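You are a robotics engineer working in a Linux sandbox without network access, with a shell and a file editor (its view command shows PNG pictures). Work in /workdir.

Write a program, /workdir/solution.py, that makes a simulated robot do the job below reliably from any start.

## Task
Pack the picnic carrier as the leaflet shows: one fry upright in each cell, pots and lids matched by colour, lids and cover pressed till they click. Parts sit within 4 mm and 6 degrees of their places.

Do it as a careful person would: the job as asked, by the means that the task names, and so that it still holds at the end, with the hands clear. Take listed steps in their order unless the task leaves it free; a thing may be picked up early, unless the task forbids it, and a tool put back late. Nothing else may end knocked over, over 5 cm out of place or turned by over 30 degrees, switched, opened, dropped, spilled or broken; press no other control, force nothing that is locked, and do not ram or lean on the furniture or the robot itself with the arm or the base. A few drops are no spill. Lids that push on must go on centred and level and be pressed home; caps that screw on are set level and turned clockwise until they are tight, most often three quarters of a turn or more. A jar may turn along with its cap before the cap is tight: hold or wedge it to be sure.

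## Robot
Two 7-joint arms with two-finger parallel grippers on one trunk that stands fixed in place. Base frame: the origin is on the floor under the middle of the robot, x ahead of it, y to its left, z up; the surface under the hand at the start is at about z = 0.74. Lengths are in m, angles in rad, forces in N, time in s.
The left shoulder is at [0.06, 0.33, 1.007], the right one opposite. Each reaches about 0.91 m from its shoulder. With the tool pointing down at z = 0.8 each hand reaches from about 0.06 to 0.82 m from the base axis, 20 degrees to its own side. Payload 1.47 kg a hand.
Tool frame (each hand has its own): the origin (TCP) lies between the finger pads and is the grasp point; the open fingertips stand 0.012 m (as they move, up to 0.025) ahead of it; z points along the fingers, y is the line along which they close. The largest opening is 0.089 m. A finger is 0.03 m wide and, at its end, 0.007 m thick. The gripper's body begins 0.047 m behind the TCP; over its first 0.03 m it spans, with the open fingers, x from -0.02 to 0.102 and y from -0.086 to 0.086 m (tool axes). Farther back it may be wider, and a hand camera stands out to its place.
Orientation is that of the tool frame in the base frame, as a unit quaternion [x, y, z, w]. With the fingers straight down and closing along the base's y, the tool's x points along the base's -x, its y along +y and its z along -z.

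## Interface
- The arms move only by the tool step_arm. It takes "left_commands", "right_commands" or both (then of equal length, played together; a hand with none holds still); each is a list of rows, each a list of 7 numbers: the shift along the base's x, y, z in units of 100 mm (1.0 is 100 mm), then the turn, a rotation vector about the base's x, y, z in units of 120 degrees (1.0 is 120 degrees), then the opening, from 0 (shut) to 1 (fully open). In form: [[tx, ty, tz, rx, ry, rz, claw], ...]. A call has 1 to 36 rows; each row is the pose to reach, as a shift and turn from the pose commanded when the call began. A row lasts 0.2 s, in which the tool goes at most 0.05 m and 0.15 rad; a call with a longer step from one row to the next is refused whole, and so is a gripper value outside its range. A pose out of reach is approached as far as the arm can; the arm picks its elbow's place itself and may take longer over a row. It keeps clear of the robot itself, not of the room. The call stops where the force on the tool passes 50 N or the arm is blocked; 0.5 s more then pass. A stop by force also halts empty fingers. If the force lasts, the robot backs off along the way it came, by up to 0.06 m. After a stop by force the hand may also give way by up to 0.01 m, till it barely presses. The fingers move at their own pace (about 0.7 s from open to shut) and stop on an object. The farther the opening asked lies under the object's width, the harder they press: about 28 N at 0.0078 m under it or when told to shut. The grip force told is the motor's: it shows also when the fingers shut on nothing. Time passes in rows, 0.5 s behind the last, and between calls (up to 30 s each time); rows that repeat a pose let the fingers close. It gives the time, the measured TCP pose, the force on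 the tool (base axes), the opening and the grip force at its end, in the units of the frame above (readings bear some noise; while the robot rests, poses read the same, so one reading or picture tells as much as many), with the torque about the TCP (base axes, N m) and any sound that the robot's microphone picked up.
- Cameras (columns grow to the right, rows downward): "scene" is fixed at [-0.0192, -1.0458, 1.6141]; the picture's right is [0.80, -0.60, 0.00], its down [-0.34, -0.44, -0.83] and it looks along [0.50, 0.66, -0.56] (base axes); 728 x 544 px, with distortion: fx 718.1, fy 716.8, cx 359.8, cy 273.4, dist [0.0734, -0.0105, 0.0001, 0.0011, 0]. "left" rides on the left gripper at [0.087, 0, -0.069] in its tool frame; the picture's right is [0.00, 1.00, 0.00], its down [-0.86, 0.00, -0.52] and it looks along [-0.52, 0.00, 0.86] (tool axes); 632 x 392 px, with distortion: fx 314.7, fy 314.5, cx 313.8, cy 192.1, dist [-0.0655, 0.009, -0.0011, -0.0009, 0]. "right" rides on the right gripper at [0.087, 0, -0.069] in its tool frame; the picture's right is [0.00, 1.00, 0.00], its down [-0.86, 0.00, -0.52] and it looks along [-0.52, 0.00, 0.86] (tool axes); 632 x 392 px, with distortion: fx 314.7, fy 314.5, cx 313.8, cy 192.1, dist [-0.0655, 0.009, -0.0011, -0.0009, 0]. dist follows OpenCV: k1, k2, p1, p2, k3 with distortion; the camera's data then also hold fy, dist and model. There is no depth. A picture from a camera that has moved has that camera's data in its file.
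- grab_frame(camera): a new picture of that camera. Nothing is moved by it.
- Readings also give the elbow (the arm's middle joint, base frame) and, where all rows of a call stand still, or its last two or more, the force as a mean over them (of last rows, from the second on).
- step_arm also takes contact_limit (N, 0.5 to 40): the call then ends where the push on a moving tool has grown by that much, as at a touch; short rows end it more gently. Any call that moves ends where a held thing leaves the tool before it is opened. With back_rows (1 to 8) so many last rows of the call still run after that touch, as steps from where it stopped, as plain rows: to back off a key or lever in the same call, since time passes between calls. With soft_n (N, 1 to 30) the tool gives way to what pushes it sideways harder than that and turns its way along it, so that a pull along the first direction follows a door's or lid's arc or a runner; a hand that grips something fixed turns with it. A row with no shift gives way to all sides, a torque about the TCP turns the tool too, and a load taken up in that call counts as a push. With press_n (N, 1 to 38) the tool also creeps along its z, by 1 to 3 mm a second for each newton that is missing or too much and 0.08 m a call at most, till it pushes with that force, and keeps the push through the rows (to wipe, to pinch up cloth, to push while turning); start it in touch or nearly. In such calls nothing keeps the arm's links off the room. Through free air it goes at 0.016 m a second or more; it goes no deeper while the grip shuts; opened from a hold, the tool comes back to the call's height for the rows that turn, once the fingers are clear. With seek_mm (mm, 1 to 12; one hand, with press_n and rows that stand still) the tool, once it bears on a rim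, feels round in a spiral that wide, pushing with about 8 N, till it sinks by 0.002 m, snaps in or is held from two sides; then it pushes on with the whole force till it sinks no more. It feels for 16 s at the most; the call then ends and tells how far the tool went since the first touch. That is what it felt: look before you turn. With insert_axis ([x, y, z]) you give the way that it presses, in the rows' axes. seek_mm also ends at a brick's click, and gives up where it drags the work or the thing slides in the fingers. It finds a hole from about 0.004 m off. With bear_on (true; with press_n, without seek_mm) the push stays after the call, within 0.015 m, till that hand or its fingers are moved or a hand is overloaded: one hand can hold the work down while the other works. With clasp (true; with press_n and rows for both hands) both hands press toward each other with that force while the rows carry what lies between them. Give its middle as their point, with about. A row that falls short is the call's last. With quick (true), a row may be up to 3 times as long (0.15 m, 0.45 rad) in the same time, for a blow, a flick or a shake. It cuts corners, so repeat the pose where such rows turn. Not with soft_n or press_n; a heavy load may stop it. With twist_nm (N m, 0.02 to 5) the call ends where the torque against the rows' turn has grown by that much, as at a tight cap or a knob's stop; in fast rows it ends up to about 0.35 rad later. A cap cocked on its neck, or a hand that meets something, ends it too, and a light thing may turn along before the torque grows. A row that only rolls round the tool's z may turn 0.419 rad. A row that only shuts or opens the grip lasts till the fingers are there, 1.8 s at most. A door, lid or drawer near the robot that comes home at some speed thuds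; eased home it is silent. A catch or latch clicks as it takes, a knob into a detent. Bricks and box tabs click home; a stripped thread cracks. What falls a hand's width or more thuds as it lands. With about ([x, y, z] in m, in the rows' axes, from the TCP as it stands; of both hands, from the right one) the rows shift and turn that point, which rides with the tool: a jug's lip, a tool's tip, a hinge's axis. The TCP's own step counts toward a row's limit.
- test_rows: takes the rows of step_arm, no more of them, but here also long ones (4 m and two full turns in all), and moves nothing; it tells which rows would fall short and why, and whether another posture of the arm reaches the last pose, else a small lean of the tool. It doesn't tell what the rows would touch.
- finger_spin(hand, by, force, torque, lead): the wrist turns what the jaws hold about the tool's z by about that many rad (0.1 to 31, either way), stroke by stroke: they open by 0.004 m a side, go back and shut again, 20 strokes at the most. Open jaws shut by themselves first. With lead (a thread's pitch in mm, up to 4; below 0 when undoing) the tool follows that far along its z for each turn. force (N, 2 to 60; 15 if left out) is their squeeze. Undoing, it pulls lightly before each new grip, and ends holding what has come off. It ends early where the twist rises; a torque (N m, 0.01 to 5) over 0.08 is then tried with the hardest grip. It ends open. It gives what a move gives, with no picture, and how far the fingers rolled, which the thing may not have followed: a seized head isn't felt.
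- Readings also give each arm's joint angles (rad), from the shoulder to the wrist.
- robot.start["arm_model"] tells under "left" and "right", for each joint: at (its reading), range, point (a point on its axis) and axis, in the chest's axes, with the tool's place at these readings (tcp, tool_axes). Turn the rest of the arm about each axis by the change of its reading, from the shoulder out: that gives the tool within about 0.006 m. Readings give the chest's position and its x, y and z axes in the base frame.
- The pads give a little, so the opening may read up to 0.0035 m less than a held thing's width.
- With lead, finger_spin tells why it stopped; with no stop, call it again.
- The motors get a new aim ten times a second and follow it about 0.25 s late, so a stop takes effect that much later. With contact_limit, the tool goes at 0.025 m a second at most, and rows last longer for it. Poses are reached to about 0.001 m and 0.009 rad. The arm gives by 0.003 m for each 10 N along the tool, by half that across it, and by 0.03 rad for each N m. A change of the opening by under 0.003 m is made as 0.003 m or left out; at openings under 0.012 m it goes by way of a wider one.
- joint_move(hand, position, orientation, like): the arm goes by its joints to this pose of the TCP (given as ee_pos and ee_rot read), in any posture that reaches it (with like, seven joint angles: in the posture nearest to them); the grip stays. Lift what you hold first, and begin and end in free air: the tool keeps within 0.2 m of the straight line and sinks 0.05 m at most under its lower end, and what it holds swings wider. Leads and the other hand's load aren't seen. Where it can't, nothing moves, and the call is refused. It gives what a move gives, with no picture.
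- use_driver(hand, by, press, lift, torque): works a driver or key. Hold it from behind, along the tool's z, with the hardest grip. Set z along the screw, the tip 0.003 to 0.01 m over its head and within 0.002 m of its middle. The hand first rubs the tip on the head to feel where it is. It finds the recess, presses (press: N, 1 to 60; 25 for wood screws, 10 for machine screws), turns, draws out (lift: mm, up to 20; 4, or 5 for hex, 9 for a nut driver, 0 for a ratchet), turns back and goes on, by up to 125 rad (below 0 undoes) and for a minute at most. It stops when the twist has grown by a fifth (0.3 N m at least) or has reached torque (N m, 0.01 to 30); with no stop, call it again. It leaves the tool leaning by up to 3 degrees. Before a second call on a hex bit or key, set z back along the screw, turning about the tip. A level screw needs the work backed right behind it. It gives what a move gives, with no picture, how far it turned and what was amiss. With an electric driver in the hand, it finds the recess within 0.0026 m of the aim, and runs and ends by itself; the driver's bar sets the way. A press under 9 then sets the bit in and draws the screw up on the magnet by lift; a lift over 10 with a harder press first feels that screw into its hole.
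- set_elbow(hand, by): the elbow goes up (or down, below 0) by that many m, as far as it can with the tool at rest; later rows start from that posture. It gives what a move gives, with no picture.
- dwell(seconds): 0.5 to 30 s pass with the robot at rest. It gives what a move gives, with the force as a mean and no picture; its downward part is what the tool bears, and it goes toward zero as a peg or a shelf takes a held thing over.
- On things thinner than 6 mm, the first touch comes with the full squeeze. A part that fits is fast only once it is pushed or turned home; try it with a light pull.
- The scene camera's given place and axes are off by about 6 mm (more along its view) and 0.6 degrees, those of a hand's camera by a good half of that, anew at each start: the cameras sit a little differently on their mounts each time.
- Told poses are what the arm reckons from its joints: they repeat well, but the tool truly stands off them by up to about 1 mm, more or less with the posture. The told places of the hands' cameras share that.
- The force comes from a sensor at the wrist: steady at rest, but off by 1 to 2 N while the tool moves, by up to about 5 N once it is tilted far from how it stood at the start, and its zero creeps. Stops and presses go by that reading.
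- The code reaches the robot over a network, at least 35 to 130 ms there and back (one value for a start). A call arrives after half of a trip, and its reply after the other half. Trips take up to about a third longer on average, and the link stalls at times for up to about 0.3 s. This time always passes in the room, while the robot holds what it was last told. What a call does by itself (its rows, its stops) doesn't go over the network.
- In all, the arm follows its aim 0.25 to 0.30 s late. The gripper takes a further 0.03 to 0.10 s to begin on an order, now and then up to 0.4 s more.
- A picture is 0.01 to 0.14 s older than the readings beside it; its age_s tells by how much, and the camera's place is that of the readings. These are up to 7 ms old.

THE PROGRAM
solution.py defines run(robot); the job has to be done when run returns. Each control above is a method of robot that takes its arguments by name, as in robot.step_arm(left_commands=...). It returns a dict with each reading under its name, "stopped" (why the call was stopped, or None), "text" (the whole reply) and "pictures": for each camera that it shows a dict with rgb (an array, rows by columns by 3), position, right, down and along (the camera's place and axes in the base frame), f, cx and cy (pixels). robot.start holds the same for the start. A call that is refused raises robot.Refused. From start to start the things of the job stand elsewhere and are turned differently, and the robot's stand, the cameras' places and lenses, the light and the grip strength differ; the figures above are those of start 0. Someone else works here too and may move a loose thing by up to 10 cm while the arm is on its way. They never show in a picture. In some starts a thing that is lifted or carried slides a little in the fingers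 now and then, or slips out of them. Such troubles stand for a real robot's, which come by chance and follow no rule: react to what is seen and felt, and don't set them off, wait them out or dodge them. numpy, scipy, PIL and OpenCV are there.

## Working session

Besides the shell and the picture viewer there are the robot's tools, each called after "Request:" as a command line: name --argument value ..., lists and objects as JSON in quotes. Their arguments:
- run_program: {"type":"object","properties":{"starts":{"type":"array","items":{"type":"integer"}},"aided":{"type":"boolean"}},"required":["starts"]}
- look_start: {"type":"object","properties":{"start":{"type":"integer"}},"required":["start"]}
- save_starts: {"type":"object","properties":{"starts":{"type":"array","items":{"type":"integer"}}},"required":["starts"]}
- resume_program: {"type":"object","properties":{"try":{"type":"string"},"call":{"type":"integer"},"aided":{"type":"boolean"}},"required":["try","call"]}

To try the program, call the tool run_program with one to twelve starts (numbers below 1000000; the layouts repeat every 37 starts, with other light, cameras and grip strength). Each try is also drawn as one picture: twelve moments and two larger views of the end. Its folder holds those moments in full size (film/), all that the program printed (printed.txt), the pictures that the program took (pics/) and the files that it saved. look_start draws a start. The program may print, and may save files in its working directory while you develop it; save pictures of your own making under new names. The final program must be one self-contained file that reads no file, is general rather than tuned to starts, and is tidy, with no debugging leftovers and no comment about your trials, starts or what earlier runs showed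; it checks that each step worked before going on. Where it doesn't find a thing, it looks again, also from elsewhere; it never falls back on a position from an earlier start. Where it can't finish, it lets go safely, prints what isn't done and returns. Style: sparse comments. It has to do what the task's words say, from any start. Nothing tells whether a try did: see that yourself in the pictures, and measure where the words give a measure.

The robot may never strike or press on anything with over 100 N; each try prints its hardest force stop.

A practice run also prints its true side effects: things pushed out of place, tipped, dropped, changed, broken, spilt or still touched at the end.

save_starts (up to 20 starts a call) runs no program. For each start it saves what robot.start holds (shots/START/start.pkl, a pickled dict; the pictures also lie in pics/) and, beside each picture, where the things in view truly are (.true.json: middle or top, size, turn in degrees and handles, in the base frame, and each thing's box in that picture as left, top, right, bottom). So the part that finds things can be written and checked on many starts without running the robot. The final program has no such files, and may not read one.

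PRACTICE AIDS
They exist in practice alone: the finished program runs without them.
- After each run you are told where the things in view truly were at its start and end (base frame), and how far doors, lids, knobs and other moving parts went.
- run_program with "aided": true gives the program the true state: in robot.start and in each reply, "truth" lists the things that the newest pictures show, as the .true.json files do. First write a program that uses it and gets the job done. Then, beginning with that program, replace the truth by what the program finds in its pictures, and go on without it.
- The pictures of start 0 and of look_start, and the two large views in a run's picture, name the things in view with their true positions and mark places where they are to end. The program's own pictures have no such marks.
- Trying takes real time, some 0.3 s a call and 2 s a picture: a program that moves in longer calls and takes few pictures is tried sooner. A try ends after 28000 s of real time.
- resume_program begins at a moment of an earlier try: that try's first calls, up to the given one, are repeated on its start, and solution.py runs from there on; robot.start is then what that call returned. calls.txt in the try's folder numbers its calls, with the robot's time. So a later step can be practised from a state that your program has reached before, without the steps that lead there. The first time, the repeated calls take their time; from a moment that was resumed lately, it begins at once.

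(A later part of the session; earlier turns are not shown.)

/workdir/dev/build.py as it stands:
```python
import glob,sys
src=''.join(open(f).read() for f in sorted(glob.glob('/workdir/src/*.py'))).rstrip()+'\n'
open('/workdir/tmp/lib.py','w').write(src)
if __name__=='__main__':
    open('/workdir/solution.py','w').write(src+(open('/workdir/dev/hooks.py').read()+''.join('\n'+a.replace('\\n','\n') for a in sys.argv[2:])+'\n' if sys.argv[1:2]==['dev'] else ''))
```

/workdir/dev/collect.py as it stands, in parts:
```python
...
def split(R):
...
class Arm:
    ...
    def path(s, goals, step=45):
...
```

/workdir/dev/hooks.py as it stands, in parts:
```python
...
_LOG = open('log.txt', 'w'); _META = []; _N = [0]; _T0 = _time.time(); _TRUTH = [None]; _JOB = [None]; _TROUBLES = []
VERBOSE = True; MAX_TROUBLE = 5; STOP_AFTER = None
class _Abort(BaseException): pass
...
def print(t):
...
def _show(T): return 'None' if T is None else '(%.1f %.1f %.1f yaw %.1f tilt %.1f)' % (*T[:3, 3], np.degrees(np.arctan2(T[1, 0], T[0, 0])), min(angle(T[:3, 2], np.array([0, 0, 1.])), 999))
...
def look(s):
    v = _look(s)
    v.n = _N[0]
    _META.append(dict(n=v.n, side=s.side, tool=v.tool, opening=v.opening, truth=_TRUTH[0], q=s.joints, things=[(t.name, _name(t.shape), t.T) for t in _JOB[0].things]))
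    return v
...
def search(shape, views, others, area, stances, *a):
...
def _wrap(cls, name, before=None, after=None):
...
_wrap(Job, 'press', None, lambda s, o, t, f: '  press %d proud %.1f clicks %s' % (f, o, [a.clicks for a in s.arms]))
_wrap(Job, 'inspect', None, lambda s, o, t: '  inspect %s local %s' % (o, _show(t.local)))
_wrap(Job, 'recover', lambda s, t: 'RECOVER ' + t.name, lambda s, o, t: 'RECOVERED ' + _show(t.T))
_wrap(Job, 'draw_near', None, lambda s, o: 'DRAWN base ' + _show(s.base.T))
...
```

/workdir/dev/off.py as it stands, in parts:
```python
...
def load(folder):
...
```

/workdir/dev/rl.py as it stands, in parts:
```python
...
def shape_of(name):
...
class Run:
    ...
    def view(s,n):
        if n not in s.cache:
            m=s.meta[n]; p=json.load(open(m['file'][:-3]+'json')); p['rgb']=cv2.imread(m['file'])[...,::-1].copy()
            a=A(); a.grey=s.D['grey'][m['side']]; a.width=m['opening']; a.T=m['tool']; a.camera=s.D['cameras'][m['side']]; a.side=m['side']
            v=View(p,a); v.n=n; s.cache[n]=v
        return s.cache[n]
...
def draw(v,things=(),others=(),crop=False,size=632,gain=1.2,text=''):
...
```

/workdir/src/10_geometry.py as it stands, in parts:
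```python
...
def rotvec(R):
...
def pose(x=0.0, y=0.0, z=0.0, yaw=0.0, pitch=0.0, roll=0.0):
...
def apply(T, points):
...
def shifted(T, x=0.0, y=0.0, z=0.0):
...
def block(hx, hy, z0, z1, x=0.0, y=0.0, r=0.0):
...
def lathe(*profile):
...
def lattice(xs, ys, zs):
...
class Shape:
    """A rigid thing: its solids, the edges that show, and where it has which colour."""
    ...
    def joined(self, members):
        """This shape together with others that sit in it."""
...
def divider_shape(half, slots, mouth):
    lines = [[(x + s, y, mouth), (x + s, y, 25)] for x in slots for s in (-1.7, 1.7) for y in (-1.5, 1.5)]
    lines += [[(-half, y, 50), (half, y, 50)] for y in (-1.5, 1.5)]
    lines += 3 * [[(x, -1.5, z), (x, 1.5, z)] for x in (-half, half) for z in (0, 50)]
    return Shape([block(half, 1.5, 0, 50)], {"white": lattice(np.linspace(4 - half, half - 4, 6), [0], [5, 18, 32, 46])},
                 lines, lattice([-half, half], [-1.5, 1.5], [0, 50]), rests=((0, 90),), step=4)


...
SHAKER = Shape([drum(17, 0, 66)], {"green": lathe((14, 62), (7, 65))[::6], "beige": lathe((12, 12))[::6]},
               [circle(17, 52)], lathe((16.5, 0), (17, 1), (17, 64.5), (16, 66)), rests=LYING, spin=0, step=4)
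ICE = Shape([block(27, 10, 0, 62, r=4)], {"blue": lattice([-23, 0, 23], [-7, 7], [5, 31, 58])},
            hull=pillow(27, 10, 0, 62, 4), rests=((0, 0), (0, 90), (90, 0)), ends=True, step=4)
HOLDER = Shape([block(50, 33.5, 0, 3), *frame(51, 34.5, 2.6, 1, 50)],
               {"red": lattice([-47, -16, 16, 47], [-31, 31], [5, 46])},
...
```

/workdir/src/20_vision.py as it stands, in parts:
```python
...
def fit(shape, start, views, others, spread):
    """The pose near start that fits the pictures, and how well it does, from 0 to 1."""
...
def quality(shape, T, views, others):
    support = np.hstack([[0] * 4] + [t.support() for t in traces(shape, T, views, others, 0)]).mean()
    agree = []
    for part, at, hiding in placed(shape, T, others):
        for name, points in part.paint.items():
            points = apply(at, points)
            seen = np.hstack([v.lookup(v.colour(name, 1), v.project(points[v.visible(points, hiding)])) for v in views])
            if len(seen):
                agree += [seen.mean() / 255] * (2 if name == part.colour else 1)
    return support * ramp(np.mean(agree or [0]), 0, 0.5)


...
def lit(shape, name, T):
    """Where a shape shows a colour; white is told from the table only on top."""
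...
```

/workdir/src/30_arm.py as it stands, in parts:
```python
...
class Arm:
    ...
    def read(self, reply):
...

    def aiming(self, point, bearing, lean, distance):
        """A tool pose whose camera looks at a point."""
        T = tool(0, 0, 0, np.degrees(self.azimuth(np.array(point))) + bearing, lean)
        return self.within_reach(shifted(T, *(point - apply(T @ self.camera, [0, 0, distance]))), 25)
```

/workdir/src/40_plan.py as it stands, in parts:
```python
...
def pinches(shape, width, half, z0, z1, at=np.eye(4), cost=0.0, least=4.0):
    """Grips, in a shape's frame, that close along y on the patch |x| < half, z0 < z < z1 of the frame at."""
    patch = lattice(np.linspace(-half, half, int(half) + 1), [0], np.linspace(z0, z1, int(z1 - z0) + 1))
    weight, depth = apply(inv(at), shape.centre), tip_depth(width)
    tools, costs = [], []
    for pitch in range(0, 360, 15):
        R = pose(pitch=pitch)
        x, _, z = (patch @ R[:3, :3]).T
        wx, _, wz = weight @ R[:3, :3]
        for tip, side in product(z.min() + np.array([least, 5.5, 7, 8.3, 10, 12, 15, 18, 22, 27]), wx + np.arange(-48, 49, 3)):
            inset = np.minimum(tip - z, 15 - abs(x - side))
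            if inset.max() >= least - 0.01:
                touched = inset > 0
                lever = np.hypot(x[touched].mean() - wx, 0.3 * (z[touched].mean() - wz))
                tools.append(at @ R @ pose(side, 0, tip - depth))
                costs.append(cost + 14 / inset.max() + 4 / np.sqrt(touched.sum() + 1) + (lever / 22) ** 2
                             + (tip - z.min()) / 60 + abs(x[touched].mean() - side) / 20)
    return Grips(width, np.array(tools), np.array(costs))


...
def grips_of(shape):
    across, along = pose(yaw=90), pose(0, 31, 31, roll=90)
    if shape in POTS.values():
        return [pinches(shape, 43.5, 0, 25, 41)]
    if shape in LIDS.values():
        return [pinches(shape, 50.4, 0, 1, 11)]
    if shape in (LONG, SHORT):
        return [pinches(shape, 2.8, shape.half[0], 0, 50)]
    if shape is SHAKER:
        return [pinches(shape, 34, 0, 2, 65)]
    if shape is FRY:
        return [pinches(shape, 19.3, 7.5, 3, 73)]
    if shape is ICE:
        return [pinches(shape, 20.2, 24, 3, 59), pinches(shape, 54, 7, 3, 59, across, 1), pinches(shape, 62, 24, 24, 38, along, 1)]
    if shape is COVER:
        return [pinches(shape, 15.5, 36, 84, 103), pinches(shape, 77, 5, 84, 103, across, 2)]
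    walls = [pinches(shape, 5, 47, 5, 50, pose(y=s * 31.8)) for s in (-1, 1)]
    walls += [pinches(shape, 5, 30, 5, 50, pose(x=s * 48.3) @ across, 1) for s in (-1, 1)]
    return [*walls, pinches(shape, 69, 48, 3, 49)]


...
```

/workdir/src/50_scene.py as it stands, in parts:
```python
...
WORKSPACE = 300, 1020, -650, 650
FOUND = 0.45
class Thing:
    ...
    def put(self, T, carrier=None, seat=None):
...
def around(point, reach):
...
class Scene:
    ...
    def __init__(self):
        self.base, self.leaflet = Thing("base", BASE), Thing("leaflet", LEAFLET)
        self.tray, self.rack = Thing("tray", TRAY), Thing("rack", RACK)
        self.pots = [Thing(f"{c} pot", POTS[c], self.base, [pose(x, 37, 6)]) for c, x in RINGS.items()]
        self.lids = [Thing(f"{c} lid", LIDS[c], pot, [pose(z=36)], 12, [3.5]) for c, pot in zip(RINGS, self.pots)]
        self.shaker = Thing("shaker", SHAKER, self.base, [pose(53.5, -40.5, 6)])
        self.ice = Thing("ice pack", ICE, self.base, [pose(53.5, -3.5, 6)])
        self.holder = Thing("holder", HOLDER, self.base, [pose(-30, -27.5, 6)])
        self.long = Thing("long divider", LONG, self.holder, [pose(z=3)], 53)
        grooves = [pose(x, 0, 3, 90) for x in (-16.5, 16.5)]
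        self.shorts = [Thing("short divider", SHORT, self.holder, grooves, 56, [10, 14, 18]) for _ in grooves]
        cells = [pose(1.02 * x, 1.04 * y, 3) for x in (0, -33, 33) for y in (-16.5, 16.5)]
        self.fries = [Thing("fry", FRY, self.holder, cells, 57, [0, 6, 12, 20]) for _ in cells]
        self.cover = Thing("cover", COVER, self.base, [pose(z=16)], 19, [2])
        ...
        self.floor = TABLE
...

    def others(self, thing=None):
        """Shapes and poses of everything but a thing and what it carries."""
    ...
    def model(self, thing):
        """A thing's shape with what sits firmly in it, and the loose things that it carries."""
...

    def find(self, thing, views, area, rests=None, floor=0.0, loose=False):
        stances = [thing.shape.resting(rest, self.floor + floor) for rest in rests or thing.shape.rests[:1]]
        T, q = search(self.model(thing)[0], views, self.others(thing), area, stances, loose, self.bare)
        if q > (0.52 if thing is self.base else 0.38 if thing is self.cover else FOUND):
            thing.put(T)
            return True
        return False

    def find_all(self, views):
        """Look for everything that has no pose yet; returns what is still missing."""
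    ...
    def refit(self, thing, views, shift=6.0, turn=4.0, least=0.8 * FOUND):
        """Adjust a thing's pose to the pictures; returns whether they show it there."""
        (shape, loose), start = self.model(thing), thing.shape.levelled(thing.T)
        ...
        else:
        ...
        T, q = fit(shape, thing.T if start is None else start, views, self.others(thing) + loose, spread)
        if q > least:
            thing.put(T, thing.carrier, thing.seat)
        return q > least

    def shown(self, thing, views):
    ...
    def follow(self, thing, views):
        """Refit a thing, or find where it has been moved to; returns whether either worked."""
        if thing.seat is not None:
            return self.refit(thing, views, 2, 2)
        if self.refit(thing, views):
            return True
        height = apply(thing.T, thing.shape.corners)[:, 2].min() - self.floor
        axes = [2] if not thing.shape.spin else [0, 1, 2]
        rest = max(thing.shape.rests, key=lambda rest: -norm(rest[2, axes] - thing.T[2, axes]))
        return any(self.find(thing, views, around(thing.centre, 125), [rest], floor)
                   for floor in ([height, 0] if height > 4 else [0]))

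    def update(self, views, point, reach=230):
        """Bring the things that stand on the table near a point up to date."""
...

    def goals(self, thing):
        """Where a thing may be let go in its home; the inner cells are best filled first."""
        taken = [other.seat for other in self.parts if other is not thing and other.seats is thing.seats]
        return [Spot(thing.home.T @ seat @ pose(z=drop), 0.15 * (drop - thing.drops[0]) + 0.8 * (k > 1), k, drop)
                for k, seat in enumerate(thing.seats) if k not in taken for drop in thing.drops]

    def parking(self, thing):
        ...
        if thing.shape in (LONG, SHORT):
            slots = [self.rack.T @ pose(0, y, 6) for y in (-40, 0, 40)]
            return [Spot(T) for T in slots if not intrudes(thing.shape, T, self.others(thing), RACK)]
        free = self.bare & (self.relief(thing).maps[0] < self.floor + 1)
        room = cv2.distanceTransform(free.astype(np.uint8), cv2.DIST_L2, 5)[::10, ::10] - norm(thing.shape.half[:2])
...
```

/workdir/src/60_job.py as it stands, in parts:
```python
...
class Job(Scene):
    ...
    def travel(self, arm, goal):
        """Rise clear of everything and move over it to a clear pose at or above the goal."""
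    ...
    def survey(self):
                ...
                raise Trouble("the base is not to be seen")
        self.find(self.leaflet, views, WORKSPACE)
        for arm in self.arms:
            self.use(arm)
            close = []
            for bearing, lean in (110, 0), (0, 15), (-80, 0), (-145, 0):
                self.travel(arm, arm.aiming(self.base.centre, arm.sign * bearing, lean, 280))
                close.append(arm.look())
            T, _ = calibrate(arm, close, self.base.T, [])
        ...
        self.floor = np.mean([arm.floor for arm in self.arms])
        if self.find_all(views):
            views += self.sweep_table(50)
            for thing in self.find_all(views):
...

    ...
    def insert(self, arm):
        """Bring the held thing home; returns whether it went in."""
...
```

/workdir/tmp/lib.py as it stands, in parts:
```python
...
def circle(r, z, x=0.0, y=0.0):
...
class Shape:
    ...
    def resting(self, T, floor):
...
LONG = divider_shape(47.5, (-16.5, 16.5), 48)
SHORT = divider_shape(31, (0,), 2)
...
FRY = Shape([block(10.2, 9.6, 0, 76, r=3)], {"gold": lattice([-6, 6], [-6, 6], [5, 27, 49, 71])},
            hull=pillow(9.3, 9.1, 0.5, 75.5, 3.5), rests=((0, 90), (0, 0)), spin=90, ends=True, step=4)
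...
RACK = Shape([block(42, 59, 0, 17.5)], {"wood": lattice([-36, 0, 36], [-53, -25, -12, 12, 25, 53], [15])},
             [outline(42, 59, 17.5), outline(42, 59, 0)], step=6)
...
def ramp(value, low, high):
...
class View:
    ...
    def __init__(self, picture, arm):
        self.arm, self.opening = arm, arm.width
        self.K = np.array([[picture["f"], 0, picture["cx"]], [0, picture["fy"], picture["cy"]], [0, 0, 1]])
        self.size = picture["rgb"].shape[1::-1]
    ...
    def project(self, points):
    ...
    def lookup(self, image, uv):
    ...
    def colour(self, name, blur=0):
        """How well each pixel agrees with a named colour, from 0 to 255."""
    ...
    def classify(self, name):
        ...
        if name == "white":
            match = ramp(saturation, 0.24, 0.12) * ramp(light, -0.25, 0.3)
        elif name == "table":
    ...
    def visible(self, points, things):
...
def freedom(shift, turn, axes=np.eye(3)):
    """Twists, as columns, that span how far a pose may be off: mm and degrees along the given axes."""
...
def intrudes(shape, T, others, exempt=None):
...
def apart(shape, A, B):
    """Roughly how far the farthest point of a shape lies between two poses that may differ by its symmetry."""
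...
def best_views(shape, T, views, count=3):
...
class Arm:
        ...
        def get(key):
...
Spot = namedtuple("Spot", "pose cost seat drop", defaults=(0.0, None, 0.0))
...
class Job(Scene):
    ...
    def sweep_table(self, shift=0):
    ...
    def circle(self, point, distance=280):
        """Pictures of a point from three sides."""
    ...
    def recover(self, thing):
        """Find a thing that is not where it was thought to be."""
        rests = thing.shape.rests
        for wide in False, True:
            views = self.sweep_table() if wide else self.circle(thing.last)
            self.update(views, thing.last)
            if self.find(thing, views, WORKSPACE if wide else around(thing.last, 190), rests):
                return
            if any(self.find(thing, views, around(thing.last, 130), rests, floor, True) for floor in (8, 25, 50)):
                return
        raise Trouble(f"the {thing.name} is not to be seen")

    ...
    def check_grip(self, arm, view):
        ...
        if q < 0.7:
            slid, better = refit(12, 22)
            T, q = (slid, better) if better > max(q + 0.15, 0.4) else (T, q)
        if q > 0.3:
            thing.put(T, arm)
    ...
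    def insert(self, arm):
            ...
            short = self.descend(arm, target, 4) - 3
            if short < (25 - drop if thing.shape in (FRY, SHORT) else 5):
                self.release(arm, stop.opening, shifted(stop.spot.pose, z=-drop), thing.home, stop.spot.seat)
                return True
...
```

```bash
cd /workdir; python - <<'E'
def sub(p,*pairs):
    s=open(p).read()
    for a,b in zip(pairs[::2],pairs[1::2]):
        assert s.count(a)==1,(p,a,s.count(a))
        s=s.replace(a,b)
    open(p,'w').write(s)
open('dev/sub.py','w').write('''def sub(p,*pairs):
    p=p if '/' in p else __import__('glob').glob('/workdir/src/'+p+'*')[0]
    s=open(p).read()
    for a,b in zip(pairs[::2],pairs[1::2]):
        assert s.count(a)==1,(p,a,s.count(a))
        s=s.replace(a,b)
    open(p,'w').write(s)
''')
sub('src/10_geometry.py',
'lathe((16.5, 0), (17, 1), (17, 64.5), (16, 66))','lathe((16.5, 0), (17, 1), (17, 62.3), (13.5, 66))',
'''    return Shape([block(half, 1.5, 0, 50)], {"white": lattice(np.linspace(4 - half, half - 4, 6), [0], [5, 18, 32, 46])},
''','''    paint = np.vstack([lattice(np.linspace(4 - half, half - 4, n), [0], zs) for n, zs in ((5, [6, 28]), (12, [49.9]))])
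    return Shape([block(half, 1.5, 0, 50)], {"white": paint},
''',
'block(50, 33.5, 0, 3)','block(50, 33.5, 0, 4)')
sub('src/20_vision.py',
'''        for name, points in part.paint.items():
            points = apply(at, points)
''','''        for name in part.paint:
            points = lit(part, name, at)
''')
sub('src/30_arm.py',
'''    def aiming(self, point, bearing, lean, distance):
        """A tool pose whose camera looks at a point."""''','''    def aiming(self, point, bearing, lean, distance, aside=0):
        """A tool pose whose camera has a point ahead of it."""''',
'apply(T @ self.camera, [0, 0, distance])','apply(T @ self.camera, [aside, 0, distance])')
sub('src/40_plan.py',
'pinches(shape, 19.3, 7.5, 3, 73)','pinches(shape, 19.3, 7.5, 5, 71, least=6.5)',
'''        for tip, side in product(z.min() + np.array([least, 5.5, 7, 8.3, 10, 12, 15, 18, 22, 27]), wx + np.arange(-48, 49, 3)):
            inset = np.minimum(tip - z, 15 - abs(x - side))
            if inset.max() >= least - 0.01:
''','''        for tip, side in product(z.min() + np.array([4, 5.5, 7, 8.3, 10, 12, 15, 18, 22, 27]), wx + np.arange(-48, 49, 3)):
            inset = np.minimum(tip - z, 15 - abs(x - side))
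            if inset.max() > least - 0.01:
''')
sub('src/50_scene.py',
'[pose(z=36)], 12, [3.5])','[pose(z=34)], 14, [3])',
'[pose(z=3)], 53)','[pose(z=4)], 52)',
'pose(x, 0, 3, 90)','pose(x, 0, 4, 90)',
'grooves, 56, [10, 14, 18])','grooves, 56, [10, 14, 18])',
'[pose(1.02 * x, 1.04 * y, 3) for x in (0, -33, 33) for y in (-16.5, 16.5)]','[pose(x, y, 4) for x in (0, -33, 33) for y in (-16.5, 16.5)]',
'[0, 6, 12, 20]','[0, 6, 12, 18]',
'0.15 * (drop - thing.drops[0])','0.08 * (drop - thing.drops[0])')
sub('src/60_job.py',
'''            for bearing, lean in (110, 0), (0, 15), (-80, 0), (-145, 0):
                self.travel(arm, arm.aiming(self.base.centre, arm.sign * bearing, lean, 280))
''','''            for bearing, lean, distance, aside in ((110, 0, 250, 70), (20, 20, 300, -120), (0, 10, 300, 120),
                                                   (-80, 0, 230, -60), (-145, 0, 280, 0)):
                self.travel(arm, arm.aiming(self.base.centre, arm.sign * bearing, lean, distance, arm.sign * aside))
''',
'''        if self.find_all(views):
''','''        self.find(self.leaflet, views, WORKSPACE)
        if self.find_all(views):
''')
E
cat > tmp/v6.py <<'E'
import sys; sys.path.insert(0,'dev')
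from rl import *
def whole(f):
    s=shape_of(f['shape'])
    return s.joined([(shape_of(n),shifted(t,z=40-t[2,3]) if 'lid' in n else t) for n,t in f['members']]) if f['members'] else s
for r in '015_start1','015_start16':
    R=Run(r); out=[]
    for f in R.fits:
        if f['shape']=='BASE' and f['n']>190 and f['who']=='refit' and f['err'] is not None:
            s=whole(f); v=[R.view(n) for n in f['views']]; oth=[(shape_of(n),t) for n,t in f['others']]
            true=shifted(f['T'],*(-f['err0']*[1,1,0]))
            U,q=fit(s,shifted(true,2,-2),v,oth,f['spread']); out.append([f['n'],q,*(U-true)[:2,3],np.degrees(rotvec(U@inv(true))[2])]); R.cache.clear()
    out=np.array(out); print(r,len(out),'q',np.percentile(out[:,1],[0,10,50])*100,out[:,2:].mean(0),out[:,2:].std(0),abs(out[:,2:4]).max(0))
    print(out[norm(out[:,2:4]-out[:,2:4].mean(0),axis=1)>1.3]*[1,100,1,1,1])
    for k in 'SHORT','LONG','whitepot','whitelid':
        print(k,[(f['who'][0],round(f['q']*100),round(100*quality(shape_of(k),f['U'],[R.view(n) for n in f['views']],[(shape_of(n),t) for n,t in f['others']]))) for f in R.fits if f['shape']==k and (f['who']!='search' or f['q']>0.2)][:26]); R.cache.clear()
E
python tmp/v6.py 2>&1 | tail -40 | cut -c1-530
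```

```text
015_start1 50 q [31.6 51.  56.6] [-0.8 -0.5 -0.1] [0.5 0.7 0.5] [1.7 2.3]
[[312.   49.1  -1.2   0.9  -0. ]
 [457.   65.1   0.5  -0.2   0.5]
 [512.   62.5  -1.5  -2.3   0. ]
 [553.   70.1  -1.7  -1.7  -0. ]]
SHORT [('r', 87, 87), ('g', 52, 0), ('g', 60, 0), ('r', 93, 94), ('r', 88, 88), ('g', 72, 0), ('r', 94, 94)]
LONG [('r', 75, 80), ('g', 78, 78), ('r', 89, 89)]
whitepot [('s', 66, 66), ('r', 78, 78), ('r', 78, 78), ('g', 24, 25), ('g', 25, 26), ('r', 91, 91), ('r', 0, 0), ('r', 83, 5)]
whitelid [('s', 88, 88), ('r', 83, 83), ('r', 70, 70), ('r', 70, 70), ('g', 48, 48), ('g', 54, 54), ('r', 82, 82)]
015_start16 31 q [55.6 62.3 70.6] [0.2 0.2 0.2] [0.7 0.7 0.3] [1.9 1.3]
[[419.   59.    1.7  -1.    0.3]
 [457.   62.4   1.6  -0.9  -0.4]
 [496.   62.5   1.9  -0.9   0.4]
 [534.   63.1   1.4  -0.5   0. ]]
SHORT [('r', 65, 82), ('g', 36, 0), ('g', 52, 0), ('g', 64, 0), ('g', 65, 0), ('r', 84, 84), ('r', 59, 80), ('g', 38, 0), ('g', 54, 0), ('g', 26, 0), ('g', 25, 0), ('g', 30, 0), ('g', 29, 0), ('g', 28, 0), ('g', 32, 0), ('g', 34, 0), ('g', 38, 0), ('r', 0, 0), ('r', 11, 61), ('s', 25, 25), ('s', 24, 24), ('s', 24, 24), ('s', 37, 32), ('s', 25, 25), ('s', 26, 26), ('s', 25, 14)]
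LONG [('r', 67, 76), ('g', 69, 69), ('g', 77, 77), ('r', 69, 75)]
whitepot [('s', 56, 56), ('r', 81, 81), ('r', 81, 81), ('g', 11, 11), ('g', 10, 11), ('r', 82, 84), ('r', 6, 4), ('r', 64, 9)]
whitelid [('s', 47, 47), ('r', 80, 80), ('r', 75, 75), ('r', 75, 75), ('g', 13, 13), ('g', 13, 13), ('r', 69, 69)]
```

```bash
cd /workdir; python - <<'E'
import sys; sys.path.insert(0,'dev')
from rl import *
ims=[]
for r in '015_start1','015_start16':
    R=Run(r)
    for k in 'whitepot','whitelid','FRY':
        F=[f for f in R.fits if f['shape']==k and f['who']=='grip']
        for f in F[:1] if k!='FRY' else F[:5:4]:
            v=R.view(f['views'][0]); ims.append(draw(v,[(shape_of(k),f['U'])],[(shape_of(n),t) for n,t in f['others']],crop=True,size=400))
            ims.append(cv2.resize(cv2.cvtColor(v.colour(shape_of(k).colour),cv2.COLOR_GRAY2BGR)[100:,170:462],(400,400)))
cv2.imwrite('tmp/o.png',np.vstack([np.hstack(ims[i:i+4]) for i in range(0,len(ims),4)]))
E
```

```text
(no output)
```

View /workdir/tmp/o.png

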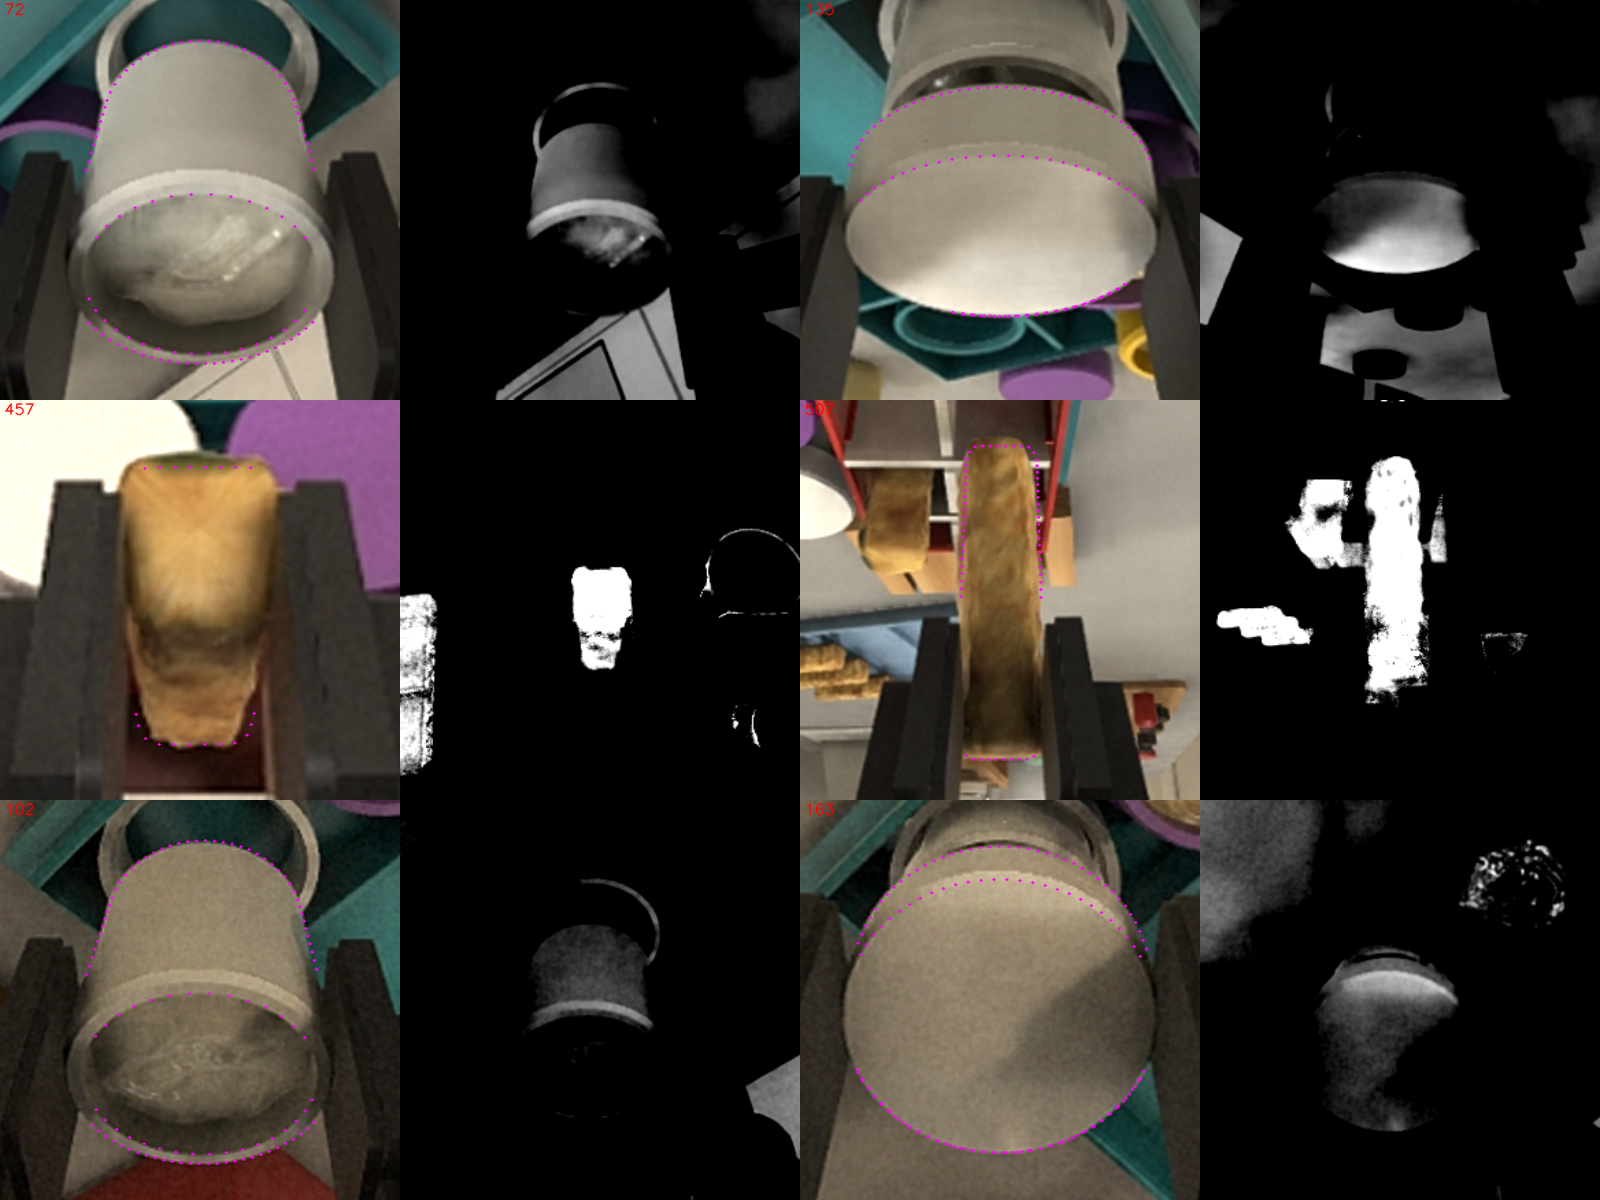

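```bash
cd /workdir; python - <<'E'
import sys; sys.path.insert(0,'dev')
from sub import sub
sub('20',
'''        self.arm, self.opening = arm, arm.width
''','''        self.arm, self.opening, self.shade = arm, arm.width, 0.6 if arm.load else 0.0
''',
'ramp(light, -0.25, 0.3)','ramp(light + self.shade, -0.25, 0.3)',
'''        for name in part.paint:
            points = lit(part, name, at)
            seen = np.hstack([v.lookup(v.colour(name, 1), v.project(points[v.visible(points, hiding)])) for v in views])
            if len(seen):
                agree += [seen.mean() / 255] * (2 if name == part.colour else 1)
''','''        for name, points in part.paint.items():
            points = apply(at, points)
            seen = np.hstack([v.lookup(v.colour(name, 1), v.project(points[v.visible(points, hiding)])) for v in views])
            if len(seen):
                seen = np.sort(seen)[len(seen) // 2 * (name == "white"):]
                agree += [seen.mean() / 255] * (2 if name == part.colour else 1)
''')
sub('50',
'''    def find(self, thing, views, area, rests=None, floor=0.0, loose=False):
        stances = [thing.shape.resting(rest, self.floor + floor) for rest in rests or thing.shape.rests[:1]]
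        T, q = search(self.model(thing)[0], views, self.others(thing), area, stances, loose, self.bare)
        if q > (0.52 if thing is self.base else 0.38 if thing is self.cover else FOUND):
            thing.put(T)
            return True
        return False
''','''    def find(self, thing, views, area, rests=None, floor=0.0, loose=False, beat=0.0):
        """Search an area for a thing; returns how well it was seen, or 0 if no better than beat."""
        stances = [thing.shape.resting(rest, self.floor + floor) for rest in rests or thing.shape.rests[:1]]
        T, q = search(self.model(thing)[0], views, self.others(thing), area, stances, loose, self.bare)
        if q < max(beat, 0.52 if thing is self.base else 0.36 if thing is self.cover else FOUND):
            return 0.0
        thing.put(T)
        return q

    def relocate(self, thing, views, area):
        """Search for a thing that may have fallen, onto the table, onto something else or into its place."""
        q = self.find(thing, views, area, thing.shape.rests)
        for floor in (10, 25, 50) if q < 0.7 else ():
            q = self.find(thing, views, around(thing.last, 130), thing.shape.rests, floor, True, q + 0.05) or q
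        places = [(spot.pose, thing.home, spot.seat) for spot in self.goals(thing, [0])]
        places += [(spot.pose, self.rack, None) for spot in self.slots(thing)]
        for place, carrier, seat in places:
            spread = freedom((3, 3, 4), (5, 5, 5 if thing.shape.spin else 0))
            T, better = fit(thing.shape, place, best_views(thing.shape, place, views), self.others(thing), spread)
            if better > max(q, FOUND):
                q = better
                thing.put(T, carrier, seat if apart(thing.shape, T, place) < 7 else None)
        return q
''',
'''        """Adjust a thing's pose to the pictures; returns whether they show it there."""''',
'''        """Adjust a thing's pose to the pictures; returns how well they show it there, or 0."""''',
'''        if q > least:
            thing.put(T, thing.carrier, thing.seat)
        return q > least
''','''        if q < least:
            return 0.0
        thing.put(T, thing.carrier, thing.seat)
        return q
''',
'''        """Refit a thing, or find where it has been moved to; returns whether either worked."""
        if thing.seat is not None:
            return self.refit(thing, views, 2, 2)
        if self.refit(thing, views):
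            return True
''','''        """Refit a thing, or find where it has been moved to; returns how well it was seen, or 0."""
        if thing.seat is not None:
            return self.refit(thing, views, 2, 2)
        q = self.refit(thing, views)
        if q > 0.52:
            return q
''',
'''        return any(self.find(thing, views, around(thing.centre, 125), [rest], floor)
                   for floor in ([height, 0] if height > 4 else [0]))
''','''        for floor in [height, 0] if height > 4 else [0]:
            q = self.find(thing, views, around(thing.centre, 125), [rest], floor, beat=q + 0.1) or q
        return q
''',
'''    def goals(self, thing):''','''    def goals(self, thing, drops=None):''',
'''for k, seat in enumerate(thing.seats) if k not in taken for drop in thing.drops]
''','''for k, seat in enumerate(thing.seats) if k not in taken for drop in drops or thing.drops]

    def slots(self, thing):
        """The places in the rack that are free for a thing."""
        slots = [self.rack.T @ pose(0, y, 6) for y in (-40, 0, 40)] if thing.shape in (LONG, SHORT) else []
        return [Spot(T) for T in slots if not intrudes(thing.shape, T, self.others(thing), RACK)]
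''',
'''            slots = [self.rack.T @ pose(0, y, 6) for y in (-40, 0, 40)]
            return [Spot(T) for T in slots if not intrudes(thing.shape, T, self.others(thing), RACK)]
        free''','''            return self.slots(thing)
        free''')
sub('60',
'''        rests = thing.shape.rests
        for wide in False, True:
            views = self.sweep_table() if wide else self.circle(thing.last)
            self.update(views, thing.last)
            if self.find(thing, views, WORKSPACE if wide else around(thing.last, 190), rests):
                return
            if any(self.find(thing, views, around(thing.last, 130), rests, floor, True) for floor in (8, 25, 50)):
                return
''','''        for wide in False, True:
            views = self.sweep_table() if wide else self.circle(thing.last)
            self.update(views, thing.last)
            if self.relocate(thing, views, WORKSPACE if wide else around(thing.last, 190)):
                return
''',
'''            slid, better = refit(12, 22)
            T, q = (slid, better) if better > max(q + 0.15, 0.4) else (T, q)
''','''            slid, better = refit(12, 22)
            T, q = (slid, better) if better > max(q + 0.22, 0.45) else (T, q)
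''',
'''            if short < (25 - drop if thing.shape in (FRY, SHORT) else 5):
''','''            if short + drop < max(thing.entry - 15, 7):
''')
sub('dev/hooks.py',
'''_wrap(Job, 'inspect', None, lambda s, o, t: '  inspect %s local %s' % (o, _show(t.local)))
''','''def _true(s, t):
    if not _TRUTH[0] or t.T is None or t.seat is None: return ''
    def near(x, key): return min((u for u in _TRUTH[0] if 'centre' in u and key in u['name']), key=lambda u: norm(np.array(u['centre']) * 1000 - x.centre), default=None)
    a, h = near(t, t.name.split()[-1] if t.shape is not FRY else 'zucch'), near(t.home, t.home.name.split()[-1])
    if a is None or h is None: return ''
    d = (np.array(a['centre']) - h['centre']) * 1000; c = t.home.T[:3, :3] @ (apply(t.seats[t.seat], t.shape.centre) - t.home.shape.centre)
    return 'TRUE off %s yaw %.0f tilt %s' % ((d - c).round(1), (a['yaw'] - h['yaw'] + 45) % 90 - 45 if t.shape.spin else 0, a.get('tilt'))
_wrap(Job, 'inspect', None, lambda s, o, t: '  inspect %s %.2f local %s %s' % (t.name, o, _show(t.local), _true(s, t)))
''',
'''_META.append(dict(n=v.n, side=s.side,''','''_META.append(dict(n=v.n, load=s.load and s.load.name, side=s.side,''',
"MAX_TROUBLE = 5","MAX_TROUBLE = 7")
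sub('dev/rl.py',"a.side=m['side']","a.side=m['side']; a.load=m.get('load',True if s.meta[n].get('force') else None)")
E
grep -n "entry" src/50_scene.py; python dev/build.py dev; python -c "import solution"
```

```text
10:    def __init__(self, name, shape, home=None, seats=(), entry=26, drops=(0,)):
11:        self.name, self.shape, self.home, self.seats, self.entry, self.drops = name, shape, home, seats, entry, drops
```

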